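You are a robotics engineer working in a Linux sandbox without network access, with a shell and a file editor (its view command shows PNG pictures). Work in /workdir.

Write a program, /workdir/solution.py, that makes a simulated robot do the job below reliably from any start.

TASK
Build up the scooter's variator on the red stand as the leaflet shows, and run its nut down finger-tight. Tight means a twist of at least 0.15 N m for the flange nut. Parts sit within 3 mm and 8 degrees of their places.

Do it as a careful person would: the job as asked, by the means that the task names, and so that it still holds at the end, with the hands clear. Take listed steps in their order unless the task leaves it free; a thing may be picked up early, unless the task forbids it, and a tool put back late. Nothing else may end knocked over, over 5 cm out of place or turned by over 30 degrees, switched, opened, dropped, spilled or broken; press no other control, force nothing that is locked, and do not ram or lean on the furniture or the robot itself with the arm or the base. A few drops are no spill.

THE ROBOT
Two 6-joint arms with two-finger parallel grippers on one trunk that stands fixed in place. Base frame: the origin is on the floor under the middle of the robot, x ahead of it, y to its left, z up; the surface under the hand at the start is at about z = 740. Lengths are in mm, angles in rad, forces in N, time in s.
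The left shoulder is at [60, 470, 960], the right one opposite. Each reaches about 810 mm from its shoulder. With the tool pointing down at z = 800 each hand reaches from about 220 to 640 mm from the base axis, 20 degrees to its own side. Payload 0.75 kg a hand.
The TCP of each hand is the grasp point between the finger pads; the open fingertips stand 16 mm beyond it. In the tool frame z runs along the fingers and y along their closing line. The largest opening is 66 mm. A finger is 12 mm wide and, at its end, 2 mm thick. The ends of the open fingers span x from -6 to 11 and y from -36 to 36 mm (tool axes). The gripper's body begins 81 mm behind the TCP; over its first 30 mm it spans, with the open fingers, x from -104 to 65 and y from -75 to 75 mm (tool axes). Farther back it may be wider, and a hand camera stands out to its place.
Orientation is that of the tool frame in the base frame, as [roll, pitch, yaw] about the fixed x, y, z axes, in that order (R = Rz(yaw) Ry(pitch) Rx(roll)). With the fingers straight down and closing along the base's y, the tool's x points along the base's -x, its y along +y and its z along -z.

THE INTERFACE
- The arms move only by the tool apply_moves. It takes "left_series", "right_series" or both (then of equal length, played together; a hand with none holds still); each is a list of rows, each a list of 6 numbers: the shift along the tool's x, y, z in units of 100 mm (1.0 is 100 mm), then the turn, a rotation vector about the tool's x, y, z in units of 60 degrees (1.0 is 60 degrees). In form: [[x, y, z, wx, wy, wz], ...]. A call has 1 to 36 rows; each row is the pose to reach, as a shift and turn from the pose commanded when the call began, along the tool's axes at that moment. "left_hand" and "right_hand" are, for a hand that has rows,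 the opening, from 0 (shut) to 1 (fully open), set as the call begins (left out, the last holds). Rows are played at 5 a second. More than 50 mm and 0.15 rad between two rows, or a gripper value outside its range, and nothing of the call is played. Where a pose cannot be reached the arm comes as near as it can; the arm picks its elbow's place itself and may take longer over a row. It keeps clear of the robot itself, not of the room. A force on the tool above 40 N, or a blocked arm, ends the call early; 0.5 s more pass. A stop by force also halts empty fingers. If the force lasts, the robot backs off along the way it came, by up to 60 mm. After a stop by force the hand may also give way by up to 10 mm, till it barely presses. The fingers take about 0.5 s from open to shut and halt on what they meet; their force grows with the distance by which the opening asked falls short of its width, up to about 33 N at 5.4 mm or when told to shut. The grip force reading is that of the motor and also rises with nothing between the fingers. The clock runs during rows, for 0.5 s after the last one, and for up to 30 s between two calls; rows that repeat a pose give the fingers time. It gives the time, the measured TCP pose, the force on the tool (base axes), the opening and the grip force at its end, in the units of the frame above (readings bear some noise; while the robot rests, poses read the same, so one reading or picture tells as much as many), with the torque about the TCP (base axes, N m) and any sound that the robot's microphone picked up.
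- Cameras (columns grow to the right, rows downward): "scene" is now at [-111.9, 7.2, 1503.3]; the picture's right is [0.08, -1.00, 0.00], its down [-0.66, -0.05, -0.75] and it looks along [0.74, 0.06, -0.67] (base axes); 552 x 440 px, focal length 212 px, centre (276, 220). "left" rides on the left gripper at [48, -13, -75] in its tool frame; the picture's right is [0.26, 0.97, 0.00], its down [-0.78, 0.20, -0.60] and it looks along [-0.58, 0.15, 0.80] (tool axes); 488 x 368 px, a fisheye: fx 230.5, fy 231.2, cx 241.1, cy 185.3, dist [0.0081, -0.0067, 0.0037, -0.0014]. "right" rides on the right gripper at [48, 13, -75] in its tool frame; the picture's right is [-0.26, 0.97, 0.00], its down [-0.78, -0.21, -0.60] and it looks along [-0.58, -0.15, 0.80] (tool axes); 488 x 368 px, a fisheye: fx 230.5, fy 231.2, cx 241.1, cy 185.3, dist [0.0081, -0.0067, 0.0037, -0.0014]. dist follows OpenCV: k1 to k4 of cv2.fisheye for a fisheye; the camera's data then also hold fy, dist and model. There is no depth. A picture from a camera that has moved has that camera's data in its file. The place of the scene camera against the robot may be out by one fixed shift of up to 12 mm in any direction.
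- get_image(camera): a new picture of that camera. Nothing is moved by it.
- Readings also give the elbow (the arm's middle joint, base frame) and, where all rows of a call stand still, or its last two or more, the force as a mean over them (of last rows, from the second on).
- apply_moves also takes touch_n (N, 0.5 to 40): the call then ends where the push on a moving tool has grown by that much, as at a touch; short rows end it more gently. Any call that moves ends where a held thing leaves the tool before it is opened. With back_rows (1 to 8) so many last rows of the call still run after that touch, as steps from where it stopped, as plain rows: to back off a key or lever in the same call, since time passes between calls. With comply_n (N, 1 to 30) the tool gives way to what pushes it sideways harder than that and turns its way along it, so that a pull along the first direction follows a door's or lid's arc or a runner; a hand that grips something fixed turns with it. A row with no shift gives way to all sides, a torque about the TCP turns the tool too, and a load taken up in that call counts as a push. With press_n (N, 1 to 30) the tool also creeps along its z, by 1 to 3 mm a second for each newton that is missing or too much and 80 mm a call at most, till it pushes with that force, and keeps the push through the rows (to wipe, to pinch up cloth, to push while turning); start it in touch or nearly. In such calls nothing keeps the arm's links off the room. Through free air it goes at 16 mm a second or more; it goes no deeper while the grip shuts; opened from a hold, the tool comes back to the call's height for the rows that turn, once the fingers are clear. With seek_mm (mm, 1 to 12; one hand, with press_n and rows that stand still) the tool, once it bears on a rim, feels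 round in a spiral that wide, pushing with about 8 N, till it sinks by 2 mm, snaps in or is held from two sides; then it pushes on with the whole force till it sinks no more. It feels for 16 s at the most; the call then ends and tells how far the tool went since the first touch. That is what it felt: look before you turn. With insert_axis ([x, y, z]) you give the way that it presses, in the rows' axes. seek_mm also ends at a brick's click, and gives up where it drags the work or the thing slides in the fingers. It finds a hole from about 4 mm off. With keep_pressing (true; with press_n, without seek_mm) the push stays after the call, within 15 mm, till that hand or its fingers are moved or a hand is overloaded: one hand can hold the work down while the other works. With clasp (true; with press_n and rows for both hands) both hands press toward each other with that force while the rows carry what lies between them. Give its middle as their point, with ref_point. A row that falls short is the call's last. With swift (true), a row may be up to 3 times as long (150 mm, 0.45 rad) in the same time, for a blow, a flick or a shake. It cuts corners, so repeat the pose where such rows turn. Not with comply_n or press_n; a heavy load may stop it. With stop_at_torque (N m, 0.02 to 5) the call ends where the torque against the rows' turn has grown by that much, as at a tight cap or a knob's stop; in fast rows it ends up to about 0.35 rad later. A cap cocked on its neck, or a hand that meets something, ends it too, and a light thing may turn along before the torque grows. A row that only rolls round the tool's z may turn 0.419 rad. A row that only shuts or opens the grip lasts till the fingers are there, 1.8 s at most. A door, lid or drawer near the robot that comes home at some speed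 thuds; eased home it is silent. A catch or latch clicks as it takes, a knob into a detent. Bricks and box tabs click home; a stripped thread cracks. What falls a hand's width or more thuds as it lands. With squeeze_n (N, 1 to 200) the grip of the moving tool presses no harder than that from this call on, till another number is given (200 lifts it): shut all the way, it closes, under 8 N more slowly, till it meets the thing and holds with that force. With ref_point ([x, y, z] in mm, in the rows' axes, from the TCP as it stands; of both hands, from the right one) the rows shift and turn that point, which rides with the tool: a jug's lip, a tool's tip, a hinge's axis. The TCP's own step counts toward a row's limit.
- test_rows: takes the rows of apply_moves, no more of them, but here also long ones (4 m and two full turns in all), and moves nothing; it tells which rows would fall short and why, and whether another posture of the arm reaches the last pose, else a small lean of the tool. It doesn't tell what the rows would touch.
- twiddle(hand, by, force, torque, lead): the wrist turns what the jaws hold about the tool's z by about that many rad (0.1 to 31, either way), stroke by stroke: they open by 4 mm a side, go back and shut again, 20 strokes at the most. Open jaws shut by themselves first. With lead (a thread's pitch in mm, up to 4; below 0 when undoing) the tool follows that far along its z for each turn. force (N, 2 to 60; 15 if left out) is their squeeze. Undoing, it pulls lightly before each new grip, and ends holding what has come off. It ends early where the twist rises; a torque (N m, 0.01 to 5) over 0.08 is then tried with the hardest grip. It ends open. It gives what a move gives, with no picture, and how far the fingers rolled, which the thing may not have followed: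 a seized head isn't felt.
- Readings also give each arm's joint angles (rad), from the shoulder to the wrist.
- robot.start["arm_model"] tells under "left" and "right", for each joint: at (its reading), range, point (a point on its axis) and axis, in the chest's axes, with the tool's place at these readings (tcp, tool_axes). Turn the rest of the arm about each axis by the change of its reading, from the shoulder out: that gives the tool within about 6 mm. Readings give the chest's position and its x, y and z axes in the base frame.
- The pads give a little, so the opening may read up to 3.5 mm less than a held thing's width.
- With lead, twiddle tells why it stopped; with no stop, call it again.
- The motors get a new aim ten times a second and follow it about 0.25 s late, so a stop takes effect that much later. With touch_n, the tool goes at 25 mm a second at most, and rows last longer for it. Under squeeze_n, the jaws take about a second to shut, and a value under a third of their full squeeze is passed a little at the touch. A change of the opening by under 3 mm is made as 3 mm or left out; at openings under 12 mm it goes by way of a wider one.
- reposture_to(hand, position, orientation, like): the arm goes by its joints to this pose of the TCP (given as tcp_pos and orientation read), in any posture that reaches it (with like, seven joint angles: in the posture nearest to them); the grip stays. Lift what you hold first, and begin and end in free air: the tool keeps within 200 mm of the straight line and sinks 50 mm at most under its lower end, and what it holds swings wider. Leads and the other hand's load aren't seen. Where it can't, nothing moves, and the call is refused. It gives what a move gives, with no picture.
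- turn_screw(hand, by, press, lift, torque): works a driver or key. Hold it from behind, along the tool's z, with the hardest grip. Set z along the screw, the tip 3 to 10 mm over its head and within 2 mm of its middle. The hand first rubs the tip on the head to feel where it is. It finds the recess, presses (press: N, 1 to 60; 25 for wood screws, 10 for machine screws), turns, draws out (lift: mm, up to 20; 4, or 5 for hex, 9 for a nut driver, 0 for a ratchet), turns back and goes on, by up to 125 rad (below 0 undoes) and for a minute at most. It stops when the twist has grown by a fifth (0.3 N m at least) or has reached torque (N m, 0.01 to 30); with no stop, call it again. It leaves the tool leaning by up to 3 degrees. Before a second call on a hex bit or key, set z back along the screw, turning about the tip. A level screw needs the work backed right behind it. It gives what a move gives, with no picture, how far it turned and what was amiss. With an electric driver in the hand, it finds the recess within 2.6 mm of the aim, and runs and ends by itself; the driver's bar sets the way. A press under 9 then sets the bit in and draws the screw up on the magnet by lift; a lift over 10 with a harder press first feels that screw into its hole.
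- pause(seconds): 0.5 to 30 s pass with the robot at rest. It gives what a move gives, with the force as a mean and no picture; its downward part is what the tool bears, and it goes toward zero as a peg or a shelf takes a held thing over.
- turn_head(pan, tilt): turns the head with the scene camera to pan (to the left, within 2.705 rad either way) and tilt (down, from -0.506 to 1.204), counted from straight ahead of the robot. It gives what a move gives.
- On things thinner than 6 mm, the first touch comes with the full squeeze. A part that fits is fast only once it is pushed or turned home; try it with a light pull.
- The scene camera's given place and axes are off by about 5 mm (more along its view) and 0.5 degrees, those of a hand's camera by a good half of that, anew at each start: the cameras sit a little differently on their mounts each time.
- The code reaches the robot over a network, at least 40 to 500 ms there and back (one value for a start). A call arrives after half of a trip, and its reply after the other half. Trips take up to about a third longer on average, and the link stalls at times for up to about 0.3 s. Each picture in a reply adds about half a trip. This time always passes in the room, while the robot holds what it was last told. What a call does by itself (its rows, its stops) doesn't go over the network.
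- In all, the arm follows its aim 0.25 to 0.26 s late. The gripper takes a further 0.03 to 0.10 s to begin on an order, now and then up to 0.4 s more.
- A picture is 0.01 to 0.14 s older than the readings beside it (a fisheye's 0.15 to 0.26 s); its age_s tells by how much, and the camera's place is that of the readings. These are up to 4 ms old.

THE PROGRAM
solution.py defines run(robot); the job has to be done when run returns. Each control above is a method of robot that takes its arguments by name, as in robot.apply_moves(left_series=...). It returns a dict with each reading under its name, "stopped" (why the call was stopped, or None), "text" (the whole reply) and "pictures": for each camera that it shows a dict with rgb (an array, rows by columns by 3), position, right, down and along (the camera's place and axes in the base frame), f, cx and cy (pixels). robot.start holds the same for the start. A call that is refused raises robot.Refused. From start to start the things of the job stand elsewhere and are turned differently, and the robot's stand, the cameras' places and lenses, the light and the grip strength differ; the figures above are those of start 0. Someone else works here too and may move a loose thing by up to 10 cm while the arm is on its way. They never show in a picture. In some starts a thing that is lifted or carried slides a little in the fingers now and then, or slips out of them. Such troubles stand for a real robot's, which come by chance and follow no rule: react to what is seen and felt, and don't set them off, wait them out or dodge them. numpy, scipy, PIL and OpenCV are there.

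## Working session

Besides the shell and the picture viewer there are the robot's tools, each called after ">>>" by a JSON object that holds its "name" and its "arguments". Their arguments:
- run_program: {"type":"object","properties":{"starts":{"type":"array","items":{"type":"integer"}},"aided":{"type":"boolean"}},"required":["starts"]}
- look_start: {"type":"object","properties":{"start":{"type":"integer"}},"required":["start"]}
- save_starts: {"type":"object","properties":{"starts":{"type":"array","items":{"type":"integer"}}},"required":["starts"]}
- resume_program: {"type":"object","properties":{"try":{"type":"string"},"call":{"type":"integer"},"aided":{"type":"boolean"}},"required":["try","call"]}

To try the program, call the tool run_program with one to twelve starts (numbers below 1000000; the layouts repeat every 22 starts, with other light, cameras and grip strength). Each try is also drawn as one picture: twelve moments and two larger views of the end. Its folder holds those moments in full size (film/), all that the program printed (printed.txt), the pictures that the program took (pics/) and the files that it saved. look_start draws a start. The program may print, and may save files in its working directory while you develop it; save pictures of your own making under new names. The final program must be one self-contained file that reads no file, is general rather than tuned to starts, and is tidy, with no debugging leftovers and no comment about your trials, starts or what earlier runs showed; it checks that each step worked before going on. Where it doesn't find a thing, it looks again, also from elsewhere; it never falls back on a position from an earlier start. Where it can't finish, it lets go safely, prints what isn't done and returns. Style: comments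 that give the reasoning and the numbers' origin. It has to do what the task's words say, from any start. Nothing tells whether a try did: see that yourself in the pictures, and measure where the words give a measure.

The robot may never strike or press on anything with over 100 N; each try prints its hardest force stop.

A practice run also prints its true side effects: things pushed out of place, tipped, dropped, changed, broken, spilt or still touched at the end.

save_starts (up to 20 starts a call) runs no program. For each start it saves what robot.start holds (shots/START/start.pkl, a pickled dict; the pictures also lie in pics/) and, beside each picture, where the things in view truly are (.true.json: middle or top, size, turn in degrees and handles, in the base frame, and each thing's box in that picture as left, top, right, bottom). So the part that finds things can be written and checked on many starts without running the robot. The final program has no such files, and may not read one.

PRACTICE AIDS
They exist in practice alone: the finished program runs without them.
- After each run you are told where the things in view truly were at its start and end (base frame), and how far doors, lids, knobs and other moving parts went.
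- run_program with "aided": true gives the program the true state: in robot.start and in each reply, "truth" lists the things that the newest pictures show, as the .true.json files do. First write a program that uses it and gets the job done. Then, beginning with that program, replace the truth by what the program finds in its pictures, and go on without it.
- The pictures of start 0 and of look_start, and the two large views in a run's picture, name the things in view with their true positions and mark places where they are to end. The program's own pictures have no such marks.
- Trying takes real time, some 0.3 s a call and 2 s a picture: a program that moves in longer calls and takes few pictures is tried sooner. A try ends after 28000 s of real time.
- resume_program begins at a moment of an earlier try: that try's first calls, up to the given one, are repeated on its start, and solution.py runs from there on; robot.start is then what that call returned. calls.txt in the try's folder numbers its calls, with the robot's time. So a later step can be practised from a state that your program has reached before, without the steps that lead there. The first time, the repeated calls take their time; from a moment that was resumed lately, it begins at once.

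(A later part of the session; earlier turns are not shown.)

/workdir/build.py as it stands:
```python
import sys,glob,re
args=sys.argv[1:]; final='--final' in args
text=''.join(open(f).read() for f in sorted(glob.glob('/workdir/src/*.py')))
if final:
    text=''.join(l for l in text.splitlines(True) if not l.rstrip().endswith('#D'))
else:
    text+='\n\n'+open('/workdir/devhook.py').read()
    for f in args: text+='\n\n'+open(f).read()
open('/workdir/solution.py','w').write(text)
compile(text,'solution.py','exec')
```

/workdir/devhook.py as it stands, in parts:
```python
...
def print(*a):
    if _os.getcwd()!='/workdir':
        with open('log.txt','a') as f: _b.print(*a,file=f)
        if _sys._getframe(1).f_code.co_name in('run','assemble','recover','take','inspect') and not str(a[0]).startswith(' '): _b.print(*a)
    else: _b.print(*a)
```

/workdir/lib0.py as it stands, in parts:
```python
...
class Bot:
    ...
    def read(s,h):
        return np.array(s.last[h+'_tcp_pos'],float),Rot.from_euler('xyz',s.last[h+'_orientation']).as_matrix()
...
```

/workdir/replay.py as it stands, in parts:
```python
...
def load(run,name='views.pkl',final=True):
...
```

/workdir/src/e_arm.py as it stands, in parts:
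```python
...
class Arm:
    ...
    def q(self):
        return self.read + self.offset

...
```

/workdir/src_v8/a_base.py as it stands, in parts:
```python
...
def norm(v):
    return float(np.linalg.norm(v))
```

>>> {"name": "run_program", "arguments": {"starts": [308,309,310,311,312,313,314,315,316,317,318]}}

```text
start 308: the program ran to its end; ended at 1152 s after 506 calls; force stops 0; side effects: none; picture: runs/054_start308/film.png
truly, at the start (base frame, mm): variator pulley middle [459.0, 47.0, 781.0], turned 33.0 degrees; steel boss middle [611.0, 372.0, 768.0], turned 84.0 degrees; ramp plate middle [465.0, -132.0, 761.0], turned 72.0 degrees; roller weight middle [667.0, 304.0, 750.0], turned -38.0 degrees; roller weight middle [647.0, -162.0, 759.0], turned -118.0 degrees; roller weight middle [572.0, 357.0, 759.0], turned 140.0 degrees; roller weight middle [485.0, -241.0, 759.0], turned 159.0 degrees; roller weight middle [547.0, 168.0, 759.0], turned -88.0 degrees; roller weight middle [563.0, -128.0, 759.0], turned 19.0 degrees; slide piece middle [439.0, 194.0, 758.0], turned 127.0 degrees; slide piece middle [546.0, 206.0, 758.0], turned -161.0 degrees; slide piece middle [481.0, 294.0, 758.0], turned 1.0 degrees; flange nut middle [412.0, -284.0, 746.0], turned 170.0 degrees; parts board middle [540.0, -185.0, 748.0], turned -90.0 degrees; parts board middle [540.0, 265.0, 748.0], turned -90.0 degrees
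truly, at the end (base frame, mm): variator pulley middle [449.0, 47.0, 781.0], turned 34.0 degrees; ramp plate middle [449.0, 47.0, 799.0], turned 153.0 degrees; slide piece middle [451.0, -2.0, 797.0], turned -86.0 degrees; slide piece middle [489.0, 75.0, 797.0], turned 33.0 degrees; flange nut middle [449.0, 47.0, 812.0], turned 136.0 degrees; duster middle [509.0, 507.0, 759.0], its own corners [[434.0, 565.0, 769.0], [487.0, 512.0, 741.0], [467.0, 449.0, 741.0], [581.0, 580.0, 741.0]], 28% lying open; parts board middle [540.0, 265.0, 748.0], turned -90.0 degrees; parts board middle [540.0, -185.0, 748.0], turned -90.0 degrees
right arm stopped: stopped in row 15 (right hand): the torque grew by the amount asked; the commanded pose is now the measured one
right arm stopped: stopped in row 6 (right hand): the torque grew by the amount asked; the commanded pose is now the measured one
the variator is built and its nut is tight
the stand is back in its place

start 309: the program ran to its end; ended at 1367 s after 600 calls; force stops 0; side effects: none; picture: runs/054_start309/film.png
truly, at the start (base frame, mm): variator pulley middle [532.0, 47.0, 781.0], turned -90.0 degrees; steel boss middle [578.0, 135.0, 751.0], turned 4.0 degrees; ramp plate middle [495.0, -105.0, 763.0], turned 79.0 degrees; roller weight middle [509.0, 236.0, 759.0], turned -96.0 degrees; roller weight middle [503.0, -209.0, 759.0], turned 24.0 degrees; roller weight middle [568.0, 310.0, 759.0], turned -170.0 degrees; roller weight middle [660.0, -250.0, 750.0], turned 85.0 degrees; roller weight middle [417.0, 356.0, 747.0], turned -37.0 degrees; roller weight middle [611.0, -88.0, 759.0], turned 103.0 degrees; slide piece middle [521.0, 324.0, 758.0], turned 120.0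 degrees; slide piece middle [567.0, 227.0, 758.0], turned -44.0 degrees; slide piece middle [527.0, 393.0, 746.0], turned -144.0 degrees; flange nut middle [589.0, -271.0, 755.0], turned 166.0 degrees; parts board middle [525.0, -170.0, 748.0], turned -95.0 degrees; parts board middle [540.0, 265.0, 748.0], turned -90.0 degrees
truly, at the end (base frame, mm): variator pulley middle [522.0, 46.0, 781.0], turned -88.0 degrees; ramp plate middle [521.0, 46.0, 799.0], turned 151.0 degrees; slide piece middle [477.0, 70.0, 797.0], turned 151.0 degrees; slide piece middle [523.0, -3.0, 797.0], turned -88.0 degrees; slide piece middle [563.0, 72.0, 797.0], turned 31.0 degrees; flange nut middle [522.0, 46.0, 812.0], turned 138.0 degrees; duster middle [509.0, 507.0, 759.0], its own corners [[434.0, 565.0, 769.0], [487.0, 512.0, 741.0], [467.0, 449.0, 741.0], [581.0, 580.0, 741.0]], 28% lying open; parts board middle [540.0, 265.0, 748.0], turned -90.0 degrees; parts board middle [525.0, -170.0, 748.0], turned -95.0 degrees
right arm stopped: stopped in row 15 (right hand): the torque grew by the amount asked; the commanded pose is now the measured one
right arm stopped: stopped in row 9 (right hand): the torque grew by the amount asked; the commanded pose is now the measured one
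the variator is built and its nut is tight
the stand is back in its place

start 310: the program ran to its end; ended at 1536 s after 687 calls; force stops 0; side effects: none; picture: runs/054_start310/film.png
truly, at the start (base frame, mm): variator pulley middle [502.0, -59.0, 781.0], turned 19.0 degrees; steel boss middle [554.0, 81.0, 768.0], turned -152.0 degrees; ramp plate middle [548.0, -308.0, 761.0], turned -79.0 degrees; roller weight middle [416.0, 250.0, 747.0], turned 97.0 degrees; roller weight middle [514.0, -217.0, 759.0], turned 171.0 degrees; roller weight middle [496.0, 96.0, 759.0], turned 107.0 degrees; roller weight middle [389.0, -213.0, 747.0], turned 69.0 degrees; roller weight middle [667.0, 148.0, 747.0], turned -90.0 degrees; roller weight middle [667.0, -333.0, 747.0], turned 45.0 degrees; slide piece middle [500.0, 246.0, 758.0], turned -5.0 degrees; slide piece middle [445.0, 150.0, 758.0], turned -57.0 degrees; slide piece middle [563.0, 174.0, 758.0], turned 16.0 degrees; flange nut middle [659.0, -229.0, 752.0], turned 143.0 degrees; parts board middle [540.0, -285.0, 748.0], turned -90.0 degrees; parts board middle [540.0, 165.0, 748.0], turned -90.0 degrees
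truly, at the end (base frame, mm): variator pulley middle [490.0, -57.0, 781.0], turned 24.0 degrees; ramp plate middle [491.0, -57.0, 799.0], turned -97.0 degrees; slide piece middle [485.0, -106.0, 797.0], turned -97.0 degrees; slide piece middle [535.0, -37.0, 797.0], turned 23.0 degrees; slide piece middle [450.0, -28.0, 797.0], turned 144.0 degrees; flange nut middle [490.0, -57.0, 812.0], turned 69.0 degrees; duster middle [509.0, 407.0, 759.0], its own corners [[434.0, 465.0, 769.0], [487.0, 412.0, 741.0], [467.0, 349.0, 741.0], [581.0, 480.0, 741.0]], 28% lying open; parts board middle [540.0, -285.0, 748.0], turned -90.0 degrees; parts board middle [540.0, 165.0, 748.0], turned -90.0 degrees
left arm stopped: stopped in row 7 (left hand): the held thing left the tool; the commanded pose is now the measured one
a part has slipped out of the left hand
the roller is not in the fingers as planned
right arm stopped: stopped in row 4 (right hand): the held thing left the tool; the commanded pose is now the measured one
right arm stopped: stopped in row 7 (right hand): the torque grew by the amount asked; the commanded pose is now the measured one
right arm stopped: stopped in row 7 (right hand): the torque grew by the amount asked; the commanded pose is now the measured one
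the variator is built and its nut is tight
the stand is back in its place

start 311: the program ran to its end; ended at 1816 s after 838 calls; force stops 0; side effects: none; picture: runs/054_start311/film.png
truly, at the start (base frame, mm): variator pulley middle [495.0, 29.0, 781.0], turned -96.0 degrees; steel boss middle [649.0, 119.0, 751.0], turned 0.0 degrees; ramp plate middle [469.0, -146.0, 762.0], turned 26.0 degrees; roller weight middle [546.0, 175.0, 759.0], turned 102.0 degrees; roller weight middle [521.0, 269.0, 759.0], turned 101.0 degrees; roller weight middle [570.0, -159.0, 759.0], turned 126.0 degrees; roller weight middle [573.0, 307.0, 759.0], turned -160.0 degrees; roller weight middle [598.0, -321.0, 747.0], turned -114.0 degrees; slide piece middle [600.0, 205.0, 757.0], turned -90.0 degrees; slide piece middle [643.0, 274.0, 758.0], turned -77.0 degrees; slide piece middle [494.0, 402.0, 746.0], turned -55.0 degrees; flange nut middle [508.0, -279.0, 755.0], turned 65.0 degrees; parts board middle [540.0, 265.0, 748.0], turned -90.0 degrees; duster middle [509.0, 507.0, 759.0], its own corners [[434.0, 565.0, 769.0], [487.0, 512.0, 741.0], [467.0, 449.0, 741.0], [581.0, 580.0, 741.0]], 28% lying open
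truly, at the end (base frame, mm): variator pulley middle [484.0, 25.0, 781.0], turned -96.0 degrees; ramp plate middle [484.0, 26.0, 799.0], turned 143.0 degrees; slide piece middle [445.0, 55.0, 797.0], turned 143.0 degrees; slide piece middle [479.0, -23.0, 797.0], turned -96.0 degrees; slide piece middle [529.0, 45.0, 797.0], turned 23.0 degrees; flange nut middle [484.0, 25.0, 812.0], turned 129.0 degrees; duster middle [509.0, 507.0, 759.0], its own corners [[434.0, 565.0, 769.0], [487.0, 512.0, 741.0], [467.0, 449.0, 741.0], [581.0, 580.0, 741.0]], 28% lying open; parts board middle [540.0, 265.0, 748.0], turned -90.0 degrees; parts board middle [540.0, -185.0, 748.0], turned -90.0 degrees
left arm stopped: stopped in row 6 (left hand): the held thing left the tool; the commanded pose is now the measured one
a roller does not sit well
a roller does not sit well
the roller does not go in
right arm stopped: stopped in row 8 (right hand): the torque grew by the amount asked; the commanded pose is now the measured one
right arm stopped: stopped in row 5 (right hand): the torque grew by the amount asked; the commanded pose is now the measured one
the variator is built and its nut is tight
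the stand is back in its place

start 312: the program ran to its end; ended at 1311 s after 552 calls; force stops 0; side effects: none; picture: runs/054_start312/film.png
truly, at the start (base frame, mm): variator pulley middle [585.0, 30.0, 781.0], turned -143.0 degrees; steel boss middle [589.0, 301.0, 768.0], turned -103.0 degrees; ramp plate middle [472.0, -161.0, 762.0], turned 163.0 degrees; roller weight middle [609.0, 262.0, 759.0], turned 72.0 degrees; roller weight middle [579.0, -247.0, 759.0], turned -91.0 degrees; roller weight middle [555.0, 395.0, 747.0], turned 138.0 degrees; roller weight middle [412.0, -349.0, 750.0], turned -65.0 degrees; roller weight middle [525.0, 263.0, 759.0], turned 100.0 degrees; roller weight middle [587.0, -111.0, 759.0], turned -108.0 degrees; slide piece middle [569.0, 253.0, 758.0], turned -73.0 degrees; slide piece middle [531.0, 181.0, 758.0], turned -152.0 degrees; slide piece middle [455.0, 257.0, 758.0], turned 84.0 degrees; flange nut middle [593.0, -189.0, 755.0], turned -147.0 degrees; parts board middle [541.0, 265.0, 748.0], turned -92.0 degrees; parts board middle [540.0, -185.0, 748.0], turned -90.0 degrees; duster middle [509.0, 507.0, 759.0], its own corners [[434.0, 565.0, 769.0], [487.0, 512.0, 741.0], [467.0, 449.0, 741.0], [581.0, 580.0, 741.0]], 28% lying open
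truly, at the end (base frame, mm): variator pulley middle [574.0, 28.0, 781.0], turned -150.0 degrees; ramp plate middle [574.0, 27.0, 799.0], turned -151.0 degrees; slide piece middle [616.0, 3.0, 797.0], turned -30.0 degrees; slide piece middle [530.0, 3.0, 797.0], turned -150.0 degrees; slide piece middle [574.0, 76.0, 797.0], turned 89.0 degrees; flange nut middle [574.0, 28.0, 812.0], turned -166.0 degrees; duster middle [509.0, 507.0, 759.0], its own corners [[434.0, 565.0, 769.0], [487.0, 512.0, 741.0], [467.0, 449.0, 741.0], [581.0, 580.0, 741.0]], 28% lying open; parts board middle [541.0, 265.0, 748.0], turned -92.0 degrees; parts board middle [540.0, -185.0, 748.0], turned -90.0 degrees
right arm stopped: stopped in row 13 (right hand): the torque grew by the amount asked; the commanded pose is now the measured one
right arm stopped: stopped in row 4 (right hand): the torque grew by the amount asked; the commanded pose is now the measured one
the variator is built and its nut is tight
the stand is back in its place

start 313: the program ran to its end; ended at 1261 s after 544 calls; force stops 2, the hardest at 40 N; side effects: none; picture: runs/054_start313/film.png
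truly, at the start (base frame, mm): variator pulley middle [578.0, 51.0, 781.0], turned 152.0 degrees; steel boss middle [521.0, 234.0, 768.0], turned 49.0 degrees; ramp plate middle [516.0, -135.0, 763.0], turned 24.0 degrees; roller weight middle [550.0, 357.0, 759.0], turned -83.0 degrees; roller weight middle [441.0, -299.0, 759.0], turned 165.0 degrees; roller weight middle [642.0, 333.0, 759.0], turned 91.0 degrees; roller weight middle [633.0, -221.0, 759.0], turned 53.0 degrees; roller weight middle [407.0, 296.0, 747.0], turned 61.0 degrees; roller weight middle [677.0, -279.0, 747.0], turned -61.0 degrees; slide piece middle [567.0, 232.0, 758.0], turned -147.0 degrees; slide piece middle [522.0, 310.0, 758.0], turned 32.0 degrees; slide piece middle [630.0, 280.0, 758.0], turned -45.0 degrees; flange nut middle [497.0, -287.0, 755.0], turned -59.0 degrees; parts board middle [548.0, 268.0, 748.0], turned -91.0 degrees; parts board middle [541.0, -192.0, 748.0], turned -89.0 degrees
truly, at the end (base frame, mm): variator pulley middle [561.0, 30.0, 781.0], turned 152.0 degrees; ramp plate middle [562.0, 30.0, 799.0], turned 30.0 degrees; slide piece middle [517.0, 55.0, 797.0], turned 151.0 degrees; slide piece middle [604.0, 56.0, 797.0], turned 31.0 degrees; slide piece middle [562.0, -19.0, 797.0], turned -88.0 degrees; flange nut middle [561.0, 30.0, 812.0], turned -43.0 degrees; duster middle [509.0, 507.0, 759.0], its own corners [[434.0, 565.0, 769.0], [487.0, 512.0, 741.0], [467.0, 449.0, 741.0], [581.0, 580.0, 741.0]], 28% lying open; parts board middle [548.0, 268.0, 748.0], turned -91.0 degrees; parts board middle [541.0, -192.0, 748.0], turned -89.0 degrees
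right arm stopped: stopped in row 6 (right hand): the held thing left the tool; the commanded pose is now the measured one
right arm stopped: stopped in row 14 (right hand): the torque grew by the amount asked; the commanded pose is now the measured one
right arm stopped: stopped in row 5 (right hand): the torque grew by the amount asked; the commanded pose is now the measured one
the variator is built and its nut is tight
left arm stopped: stopped in row 11 (left hand): the force on the tool passed its limit at 40 N (the readings are from after the stop); the commanded pose is now the measured one
left arm stopped: stopped in row 10 (left hand): the force on the tool passed its limit at 40 N (the readings are from after the stop); the commanded pose is now the measured one
the stand is back in its place

start 314: the program ran to its end; ended at 1349 s after 583 calls; force stops 0; side effects: none; picture: runs/054_start314/film.png
truly, at the start (base frame, mm): variator pulley middle [465.0, 43.0, 781.0], turned 95.0 degrees; steel boss middle [513.0, 187.0, 768.0], turned 100.0 degrees; ramp plate middle [515.0, -99.0, 762.0], turned -176.0 degrees; roller weight middle [554.0, 208.0, 759.0], turned -23.0 degrees; roller weight middle [668.0, -263.0, 747.0], turned -74.0 degrees; roller weight middle [679.0, 356.0, 747.0], turned -132.0 degrees; roller weight middle [513.0, -230.0, 759.0], turned -150.0 degrees; roller weight middle [626.0, -149.0, 759.0], turned 179.0 degrees; slide piece middle [457.0, 209.0, 758.0], turned 102.0 degrees; slide piece middle [596.0, 375.0, 758.0], turned 81.0 degrees; slide piece middle [547.0, 412.0, 746.0], turned -175.0 degrees; flange nut middle [614.0, -211.0, 755.0], turned 24.0 degrees; parts board middle [535.0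, -182.0, 748.0], turned -91.0 degrees; parts board middle [540.0, 265.0, 748.0], turned -90.0 degrees
truly, at the end (base frame, mm): variator pulley middle [455.0, 43.0, 781.0], turned 97.0 degrees; ramp plate middle [455.0, 43.0, 799.0], turned -144.0 degrees; slide piece middle [449.0, 91.0, 797.0], turned 96.0 degrees; slide piece middle [500.0, 23.0, 797.0], turned -24.0 degrees; slide piece middle [414.0, 13.0, 797.0], turned -143.0 degrees; flange nut middle [455.0, 43.0, 812.0], turned 23.0 degrees; duster middle [509.0, 507.0, 759.0], its own corners [[434.0, 566.0, 769.0], [487.0, 512.0, 741.0], [467.0, 449.0, 741.0], [581.0, 581.0, 741.0]], 28% lying open; parts board middle [540.0, 265.0, 748.0], turned -90.0 degrees; parts board middle [535.0, -182.0, 748.0], turned -91.0 degrees
right arm stopped: stopped in row 14 (right hand): the torque grew by the amount asked; the commanded pose is now the measured one
right arm stopped: stopped in row 8 (right hand): the torque grew by the amount asked; the commanded pose is now the measured one
the variator is built and its nut is tight
the stand is back in its place

start 315: the program ran to its end; ended at 1433 s after 627 calls; force stops 0; side effects: none; picture: runs/054_start315/film.png
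truly, at the start (base frame, mm): variator pulley middle [470.0, -85.0, 781.0], turned 172.0 degrees; steel boss middle [492.0, 138.0, 768.0], turned 54.0 degrees; ramp plate middle [540.0, -252.0, 763.0], turned 179.0 degrees; roller weight middle [597.0, 263.0, 759.0], turned 31.0 degrees; roller weight middle [637.0, -206.0, 759.0], turned -39.0 degrees; roller weight middle [674.0, 211.0, 750.0], turned -51.0 degrees; roller weight middle [542.0, -347.0, 759.0], turned 37.0 degrees; roller weight middle [558.0, 64.0, 759.0], turned 49.0 degrees; roller weight middle [498.0, -347.0, 759.0], turned 71.0 degrees; slide piece middle [433.0, 32.0, 746.0], turned -76.0 degrees; slide piece middle [491.0, 60.0, 758.0], turned 130.0 degrees; slide piece middle [650.0, 104.0, 758.0], turned -36.0 degrees; flange nut middle [445.0, -359.0, 755.0], turned -27.0 degrees; parts board middle [539.0, -295.0, 748.0], turned -88.0 degrees; parts board middle [540.0, 165.0, 748.0], turned -90.0 degrees
truly, at the end (base frame, mm): variator pulley middle [460.0, -81.0, 781.0], turned 173.0 degrees; ramp plate middle [460.0, -80.0, 799.0], turned 173.0 degrees; slide piece middle [410.0, -74.0, 797.0], turned 173.0 degrees; slide piece middle [489.0, -41.0, 797.0], turned 53.0 degrees; slide piece middle [479.0, -125.0, 797.0], turned -67.0 degrees; flange nut middle [460.0, -81.0, 812.0], turned -25.0 degrees; duster middle [509.0, 407.0, 759.0], its own corners [[434.0, 466.0, 769.0], [487.0, 412.0, 741.0], [467.0, 349.0, 741.0], [581.0, 481.0, 741.0]], 28% lying open; parts board middle [539.0, -295.0, 748.0], turned -88.0 degrees; parts board middle [540.0, 165.0, 748.0], turned -90.0 degrees
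right arm stopped: stopped in row 3 (right hand): the held thing left the tool; the commanded pose is now the measured one
right arm stopped: stopped in row 11 (right hand): the torque grew by the amount asked; the commanded pose is now the measured one
right arm stopped: stopped in row 4 (right hand): the torque grew by the amount asked; the commanded pose is now the measured one
the variator is built and its nut is tight
the stand is back in its place

start 316: the program ran to its end; ended at 1708 s after 642 calls; force stops 0; side effects: none; picture: runs/054_start316/film.png
truly, at the start (base frame, mm): variator pulley middle [588.0, 45.0, 781.0], turned 174.0 degrees; steel boss middle [560.0, 190.0, 768.0], turned -74.0 degrees; ramp plate middle [659.0, -130.0, 758.0], turned 52.0 degrees; roller weight middle [644.0, 360.0, 759.0], turned -177.0 degrees; roller weight middle [390.0, -247.0, 750.0], turned -175.0 degrees; roller weight middle [606.0, 174.0, 759.0], turned -170.0 degrees; roller weight middle [623.0, -269.0, 759.0], turned 172.0 degrees; roller weight middle [654.0, 172.0, 759.0], turned -52.0 degrees; roller weight middle [587.0, -245.0, 759.0], turned -12.0 degrees; slide piece middle [495.0, 125.0, 746.0], turned -145.0 degrees; slide piece middle [537.0, 383.0, 752.0], turned 111.0 degrees; slide piece middle [448.0, 205.0, 750.0], turned 99.0 degrees; flange nut middle [539.0, -288.0, 755.0], turned 83.0 degrees; parts board middle [590.0, 265.0, 748.0], turned -90.0 degrees; parts board middle [595.0, -189.0, 748.0], turned -89.0 degrees; duster middle [559.0, 507.0, 759.0], its own corners [[484.0, 565.0, 769.0], [537.0, 512.0, 741.0], [517.0, 449.0, 741.0], [631.0, 580.0, 741.0]], 28% lying open
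truly, at the end (base frame, mm): variator pulley middle [577.0, 39.0, 781.0], turned 169.0 degrees; ramp plate middle [577.0, 39.0, 799.0], turned 168.0 degrees; slide piece middle [527.0, 49.0, 797.0], turned 168.0 degrees; slide piece middle [593.0, -8.0, 797.0], turned -72.0 degrees; slide piece middle [610.0, 76.0, 797.0], turned 48.0 degrees; flange nut middle [577.0, 39.0, 812.0], turned 94.0 degrees; duster middle [559.0, 507.0, 759.0], its own corners [[484.0, 565.0, 769.0], [537.0, 512.0, 741.0], [517.0, 449.0, 741.0], [631.0, 580.0, 741.0]], 28% lying open; parts board middle [591.0, 265.0, 748.0], turned -90.0 degrees; parts board middle [595.0, -189.0, 748.0], turned -89.0 degrees
right arm stopped: stopped in row 22 (right hand): the held thing left the tool; the commanded pose is now the measured one
a part has slipped out of the right hand
left arm stopped: stopped in row 1 (right hand): the held thing left the tool; the commanded pose is now the measured one
right arm stopped: stopped in row 12 (right hand): the torque grew by the amount asked; the commanded pose is now the measured one
right arm stopped: stopped in row 6 (right hand): the torque grew by the amount asked; the commanded pose is now the measured one
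the variator is built and its nut is tight
the stand is back in its place

start 317: the program ran to its end; ended at 1308 s after 566 calls; force stops 0; side effects: none; picture: runs/054_start317/film.png
truly, at the start (base frame, mm): variator pulley middle [534.0, 74.0, 781.0], turned 3.0 degrees; steel boss middle [655.0, 277.0, 768.0], turned -151.0 degrees; ramp plate middle [510.0, -100.0, 763.0], turned -90.0 degrees; roller weight middle [588.0, 332.0, 759.0], turned -160.0 degrees; roller weight middle [419.0, -93.0, 747.0], turned 109.0 degrees; roller weight middle [415.0, 288.0, 747.0], turned -125.0 degrees; roller weight middle [636.0, -231.0, 759.0], turned -141.0 degrees; roller weight middle [630.0, 415.0, 759.0], turned -37.0 degrees; roller weight middle [435.0, -187.0, 759.0], turned -160.0 degrees; slide piece middle [445.0, 357.0, 758.0], turned -144.0 degrees; slide piece middle [421.0, 198.0, 750.0], turned -170.0 degrees; slide piece middle [551.0, 297.0, 758.0], turned 13.0 degrees; flange nut middle [536.0, -197.0, 755.0], turned -166.0 degrees; parts board middle [540.0, -135.0, 748.0], turned -90.0 degrees; parts board middle [545.0, 308.0, 748.0], turned -90.0 degrees
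truly, at the end (base frame, mm): variator pulley middle [525.0, 72.0, 781.0], turned 3.0 degrees; ramp plate middle [526.0, 72.0, 799.0], turned -118.0 degrees; slide piece middle [575.0, 73.0, 797.0], turned 2.0 degrees; slide piece middle [499.0, 113.0, 797.0], turned 122.0 degrees; slide piece middle [502.0, 29.0, 797.0], turned -117.0 degrees; flange nut middle [525.0, 72.0, 812.0], turned -135.0 degrees; duster middle [509.0, 557.0, 759.0], its own corners [[434.0, 615.0, 769.0], [487.0, 562.0, 741.0], [467.0, 499.0, 741.0], [581.0, 630.0, 741.0]], 28% lying open; parts board middle [545.0, 308.0, 748.0], turned -90.0 degrees; parts board middle [542.0, -135.0, 748.0], turned -90.0 degrees
right arm stopped: stopped in row 10 (right hand): the torque grew by the amount asked; the commanded pose is now the measured one
right arm stopped: stopped in row 4 (right hand): the torque grew by the amount asked; the commanded pose is now the measured one
the variator is built and its nut is tight
the stand is back in its place

start 318: the program ran to its end; ended at 1585 s after 623 calls; force stops 0; side effects: none; picture: runs/054_start318/film.png
truly, at the start (base frame, mm): variator pulley middle [491.0, 8.0, 781.0], turned -8.0 degrees; steel boss middle [474.0, 221.0, 768.0], turned -17.0 degrees; ramp plate middle [464.0, -177.0, 761.0], turned 149.0 degrees; roller weight middle [473.0, 109.0, 759.0], turned -63.0 degrees; roller weight middle [561.0, -255.0, 759.0], turned -90.0 degrees; roller weight middle [504.0, 274.0, 759.0], turned 77.0 degrees; roller weight middle [637.0, -109.0, 747.0], turned 23.0 degrees; roller weight middle [647.0, 263.0, 759.0], turned 135.0 degrees; roller weight middle [659.0, -276.0, 750.0], turned 89.0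 degrees; slide piece middle [525.0, 181.0, 758.0], turned -75.0 degrees; slide piece middle [432.0, 289.0, 758.0], turned 110.0 degrees; slide piece middle [577.0, 340.0, 746.0], turned 35.0 degrees; flange nut middle [447.0, -320.0, 755.0], turned 20.0 degrees; parts board middle [540.0, -235.0, 748.0], turned -90.0 degrees; parts board middle [540.0, 215.0, 748.0], turned -90.0 degrees
truly, at the end (base frame, mm): variator pulley middle [478.0, 10.0, 781.0], turned -18.0 degrees; ramp plate middle [478.0, 9.0, 799.0], turned -138.0 degrees; slide piece middle [441.0, -24.0, 797.0], turned -138.0 degrees; slide piece middle [467.0, 57.0, 797.0], turned 102.0 degrees; slide piece middle [524.0, -6.0, 797.0], turned -18.0 degrees; flange nut middle [478.0, 10.0, 812.0], turned 36.0 degrees; duster middle [509.0, 457.0, 759.0], its own corners [[434.0, 516.0, 769.0], [487.0, 462.0, 741.0], [467.0, 399.0, 741.0], [581.0, 531.0, 741.0]], 28% lying open; parts board middle [535.0, -234.0, 748.0], turned -88.0 degrees; parts board middle [540.0, 215.0, 748.0], turned -90.0 degrees
the stand is no longer where it was
left arm stopped: stopped in row 6 (left hand): the held thing left the tool; the commanded pose is now the measured one
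right arm stopped: stopped in row 5 (right hand): the torque grew by the amount asked; the commanded pose is now the measured one
right arm stopped: stopped in row 13 (right hand): the torque grew by the amount asked; the commanded pose is now the measured one
right arm stopped: stopped in row 5 (right hand): the torque grew by the amount asked; the commanded pose is now the measured one
the variator is built and its nut is tight
the stand is back in its place
```

View /workdir/runs/054_start308/film.png

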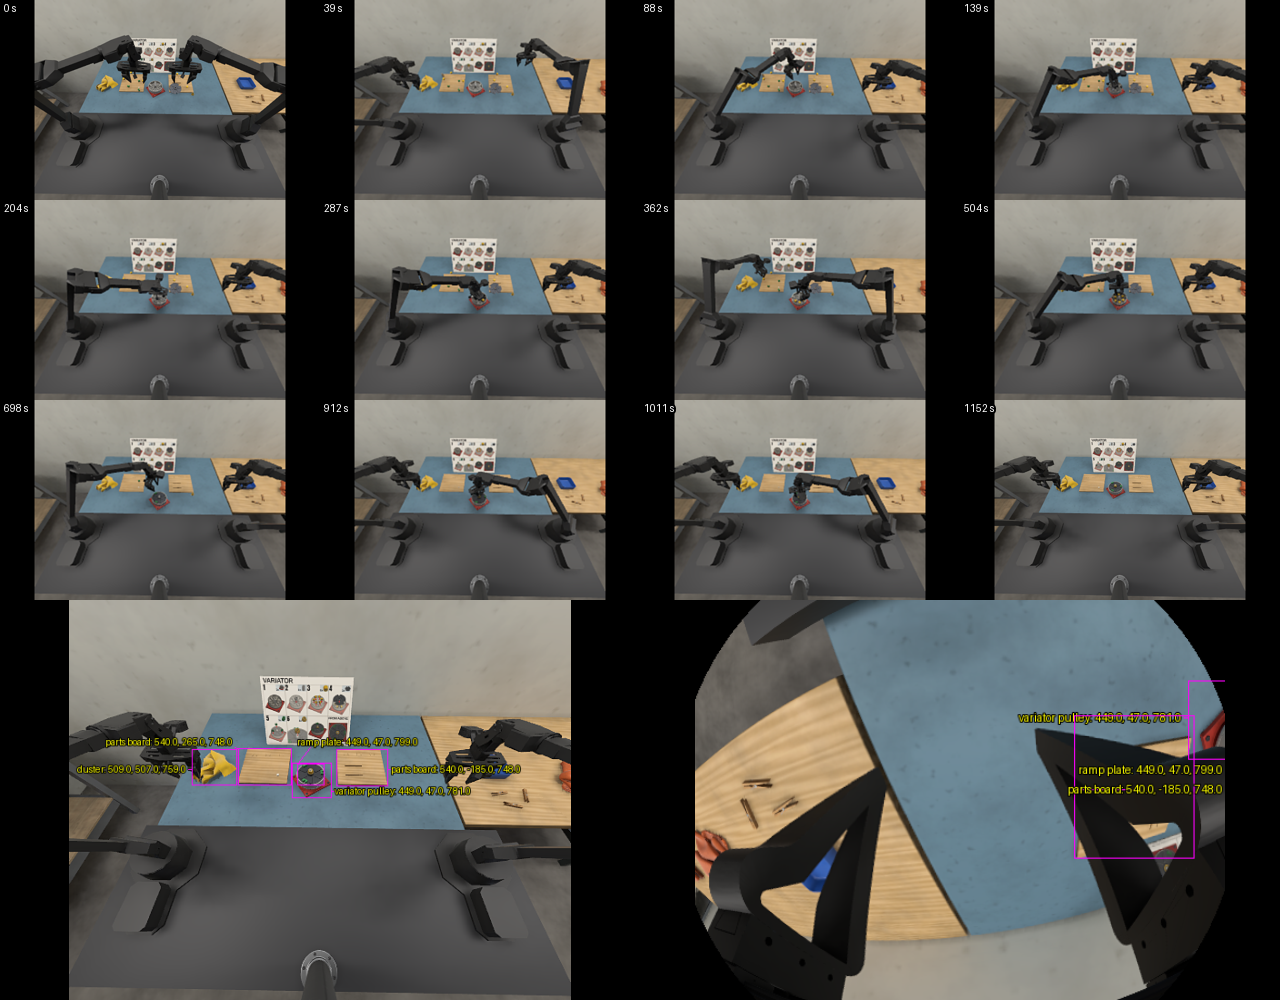

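```bash
cd /workdir && ls runs/054_start311 runs/054_start311/film; ls runs/054_start311/pics | wc -l; ls runs/054_start311/pics | head -8; cat runs/054_start311/pics/$(ls runs/054_start311/pics | grep json | sed -n 30p) | head -c 900
```

```text
runs/054_start311:
calls.txt
film
film.png
pics
printed.txt
solution.py

runs/054_start311/film:
00_0s.png
01_40s.png
02_126s.png
03_179s.png
04_285s.png
05_397s.png
06_630s.png
07_883s.png
08_1098s.png
09_1290s.png
10_1593s.png
11_1816s.png
432
000_left.json
000_left.png
000_right.json
000_right.png
000_scene.json
000_scene.png
003_left.json
003_left.png
{"position": [281.9, 299.2, 885.0], "right": [0.4707, 0.8823, 0.0], "down": [0.5943, -0.3171, 0.739], "along": [0.6521, -0.3479, -0.6736], "f": 230.5, "cx": 241.1, "cy": 185.3, "fy": 231.2, "dist": [0.0081, -0.0067, 0.0037, -0.0014], "model": "fisheye", "age_s": 0.222}
```

```bash
cd /workdir && cat > proof.py <<'E'
import sys,glob,json,cv2,numpy as np
def proj(c,P):
    R=np.array([c['right'],c['down'],c['along']]); q=(np.atleast_2d(P)-c['position'])@R.T
    r=np.hypot(q[:,0],q[:,1]); th=np.arctan2(r,q[:,2])
    return np.c_[c['cx']+c['f']*th*q[:,0]/r,c['cy']+c['fy']*th*q[:,1]/r]
def crop(im,c,r,size=210):
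    M=np.array([[size/2/r,0,size/2-c[0]*size/2/r],[0,size/2/r,size/2-c[1]*size/2/r]])
    return cv2.warpAffine(im,M,(size,size),flags=cv2.INTER_CUBIC)
tiles=[]
for d in sorted(sum([glob.glob('runs/'+a+'*') for a in sys.argv[1:]],[])):
    fs=sorted((f for f in glob.glob(d+'/pics/*.json') if 'scene' not in f and 'true' not in f),key=lambda f:int(f.split('/')[-1].split('_')[0]))
    good=[]
    for f in fs:
        c=json.load(open(f)); P=np.array([336,10,781.]); dist=np.linalg.norm(P-c['position'])
        u=proj(c,P)[0]
        if dist<200 and np.hypot(u[0]-c['cx'],u[1]-c['cy'])<150:
            im=cv2.imread(f[:-4]+'png'); t=crop(im,u,230*78/dist); h=cv2.cvtColor(t,cv2.COLOR_BGR2HSV)
            y=((h[...,0]>17)&(h[...,0]<36)&(h[...,1]>70)&(h[...,2]>70)).astype(np.uint8)
            n,_,st,_=cv2.connectedComponentsWithStats(cv2.morphologyEx(y,cv2.MORPH_OPEN,np.ones((3,3))))
            good.append((f,t,int((st[1:,4]>60).sum())))
    best=[i for i,g in enumerate(good) if g[2]>=5]
    i=best[-1]
    c=json.load(open(fs[-1])); im=cv2.imread(fs[-1][:-4]+'png')
    h=cv2.cvtColor(im,cv2.COLOR_BGR2HSV); red=((h[...,0]<8)|(h[...,0]>172))&(h[...,1]>120)&(h[...,2]>50)
    ys,xs=np.nonzero(red); cen=((np.percentile(xs,1)+np.percentile(xs,99))/2,np.percentile(ys,97)-105)
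    row=[good[i-1][1],good[i][1],crop(im,cen,115)]
    for t,l in zip(row,(d[-3:]+' '+good[i-1][0].split('/')[-1][:-5],good[i][0].split('/')[-1][:-5],'end')):
        cv2.putText(t,l,(3,14),0,0.45,(0,255,255),1)
    tiles.append(np.hstack(row))
while len(tiles)%2: tiles.append(tiles[0]*0)
cv2.imwrite('/tmp/m.png',np.vstack([np.hstack(tiles[i:i+2]) for i in range(0,len(tiles),2)]))
E
python3 proof.py 054
```

```text
(no output)
```

View /tmp/m.png

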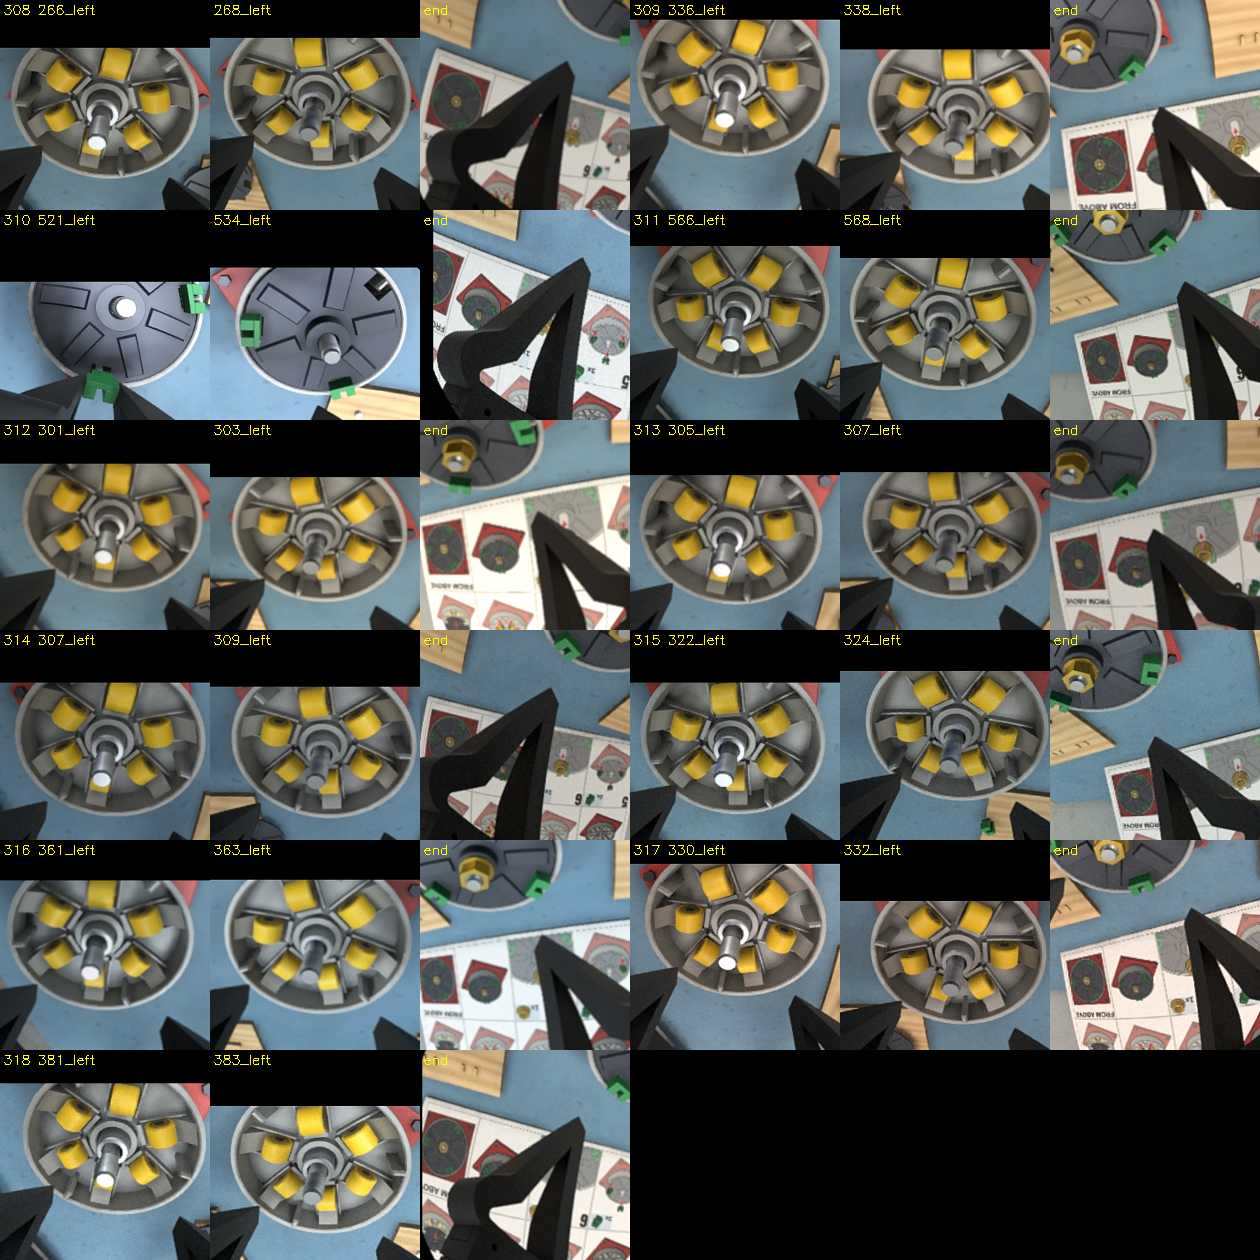

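```bash
cd /workdir && python3 - <<'E'
s=open('proof.py').read()
s=s.replace("(h[...,1]>70)&(h[...,2]>70)).astype(np.uint8)","(h[...,1]>70)&(h[...,2]>70)).astype(np.uint8); y[~disc]=0")
s=s.replace("tiles=[]\n","tiles=[]; disc=np.hypot(*(np.mgrid[:210,:210]-105))<80\n",1)
s=s.replace("ys,xs=np.nonzero(red); cen=((np.percentile(xs,1)+np.percentile(xs,99))/2,np.percentile(ys,97)-105)","g=((h[...,0]>50)&(h[...,0]<85)&(h[...,1]>110)&(h[...,2]>50))[:190]; ys,xs=np.nonzero(g); cen=((np.percentile(xs,3)+np.percentile(xs,97))/2,(np.percentile(ys,3)+np.percentile(ys,97))/2)")
s=s.replace("row=[good[i-1][1],good[i][1],crop(im,cen,115)]","row=[good[i][1],crop(im,cen,95)]")
s=s.replace("(d[-3:]+' '+good[i-1][0].split('/')[-1][:-5],good[i][0].split('/')[-1][:-5],'end')","(d[-3:]+' '+good[i][0].split('/')[-1][:-5],'end')")
s=s.replace("len(tiles)%2","len(tiles)%3").replace("tiles[i:i+2]) for i in range(0,len(tiles),2)","tiles[i:i+3]) for i in range(0,len(tiles),3)")
open('proof.py','w').write(s)
E
python3 proof.py 054
```

```text
(no output)
```

View /tmp/m.png

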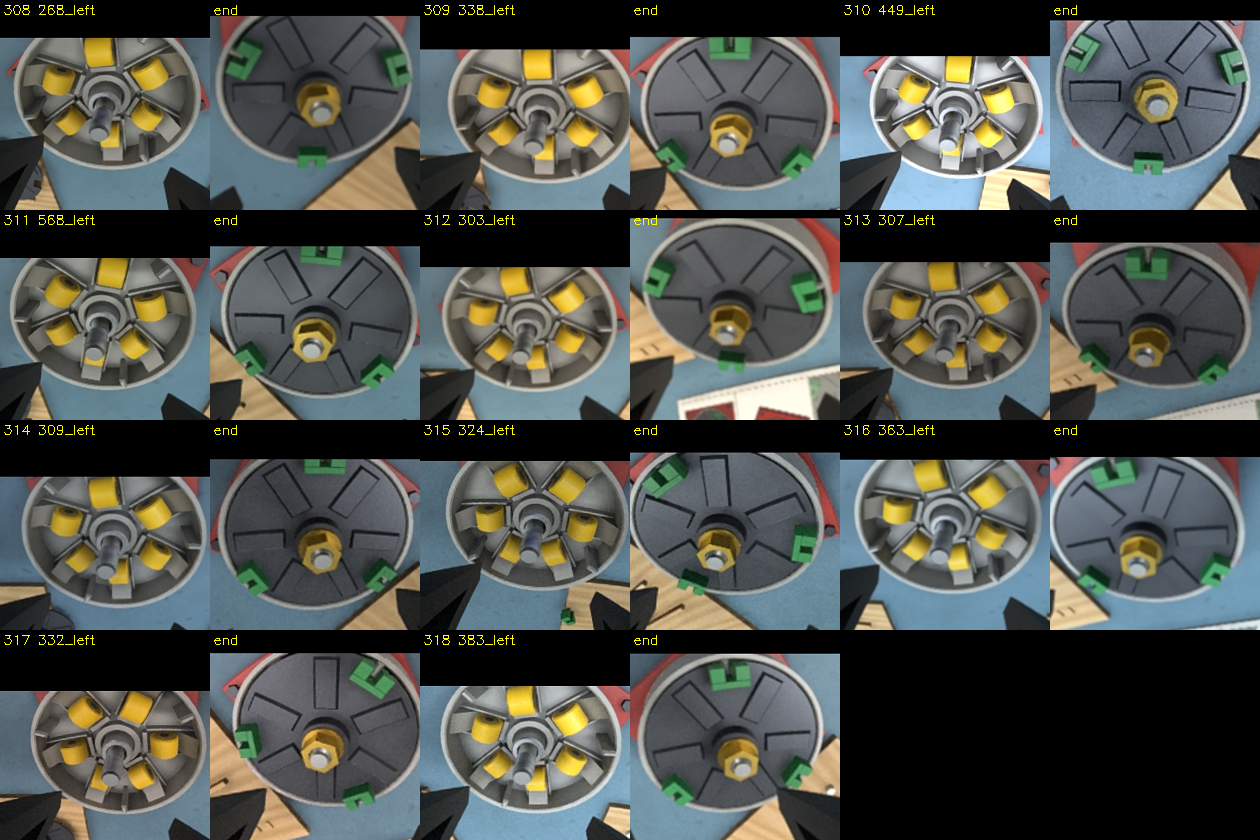

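```bash
cd /workdir && cat > sheet.py <<'E'
import sys,glob,json,cv2,numpy as np
exec(open('proof.py').read().split('tiles=')[0])
d,a,b=sys.argv[1],int(sys.argv[2]),int(sys.argv[3]); size=int(sys.argv[4]) if len(sys.argv)>4 else 155
tiles=[]
for f in sorted((f for f in glob.glob('runs/'+d+'/pics/*.json') if 'scene' not in f and 'true' not in f),key=lambda f:int(f.split('/')[-1].split('_')[0])):
    n=int(f.split('/')[-1].split('_')[0]); c=json.load(open(f)); P=np.array([336,10,781.]); dist=np.linalg.norm(P-c['position']); u=proj(c,P)[0]
    if a<=n<=b and dist<230 and np.hypot(u[0]-c['cx'],u[1]-c['cy'])<170:
        t=crop(cv2.imread(f[:-4]+'png'),u,230*85/dist,size); cv2.putText(t,f.split('/')[-1][:-5],(3,12),0,0.4,(0,255,255),1); tiles.append(t)
cols=1250//size
while len(tiles)%cols: tiles.append(tiles[0]*0)
cv2.imwrite(sys.argv[5] if len(sys.argv)>5 else '/tmp/m.png',np.vstack([np.hstack(tiles[i:i+cols]) for i in range(0,len(tiles),cols)])); print(len(tiles))
E
python3 sheet.py 054_start311 170 570; python3 - <<'E'
import glob,json
for d in '054_start318','054_start311':
    out=[]
    for f in sorted((f for f in glob.glob('/workdir/runs/'+d+'/pics/*.json') if 'scene' not in f),key=lambda f:int(f.split('/')[-1].split('_')[0])):
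        c=json.load(open(f))
        if c['position'][2]>955: out.append(f.split('/')[-1].split('_')[0])
    print(d,' '.join(out))
E
```

```text
48
054_start318 000 000 004 006 009 014 017 019 023 026 028 031 033 036 265 267 275 277 279 284 287 290 292 294 298 300 632 634 636 641 643 645 648 650 652 654 656 658
054_start311 000 000 003 006 008 011 013 016 021 024 026 029 031 034 038 463 465 469 471 473 475 477 482 484 487 489 491 496 498 852 854 856 860 862 864 867 869 871 873 875 877
```

View /tmp/m.png

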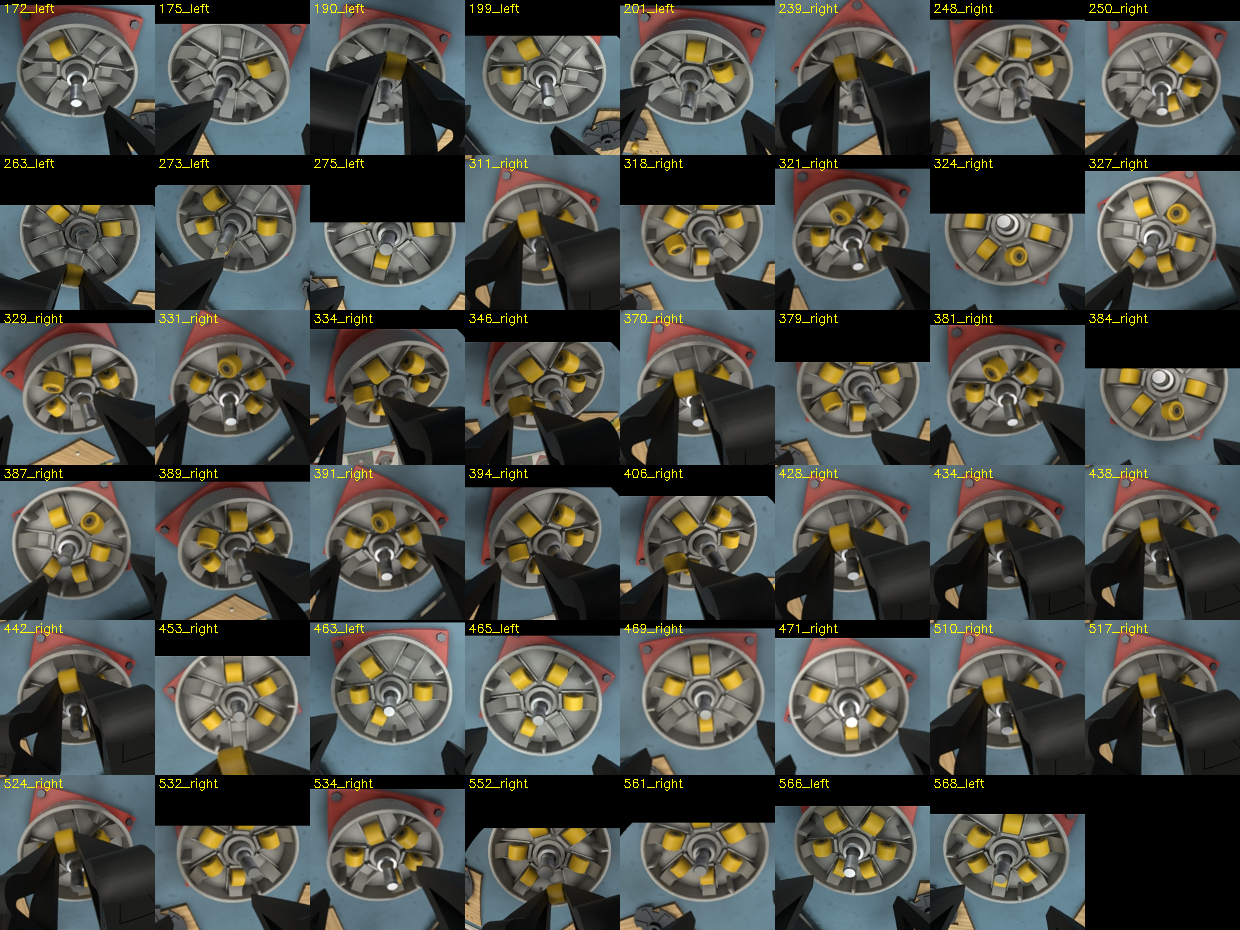

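```bash
cd /workdir && python3 sheet.py 054_start318 205 275 205; cp solution.py final_a.py; python3 build.py
```

```text
12
```

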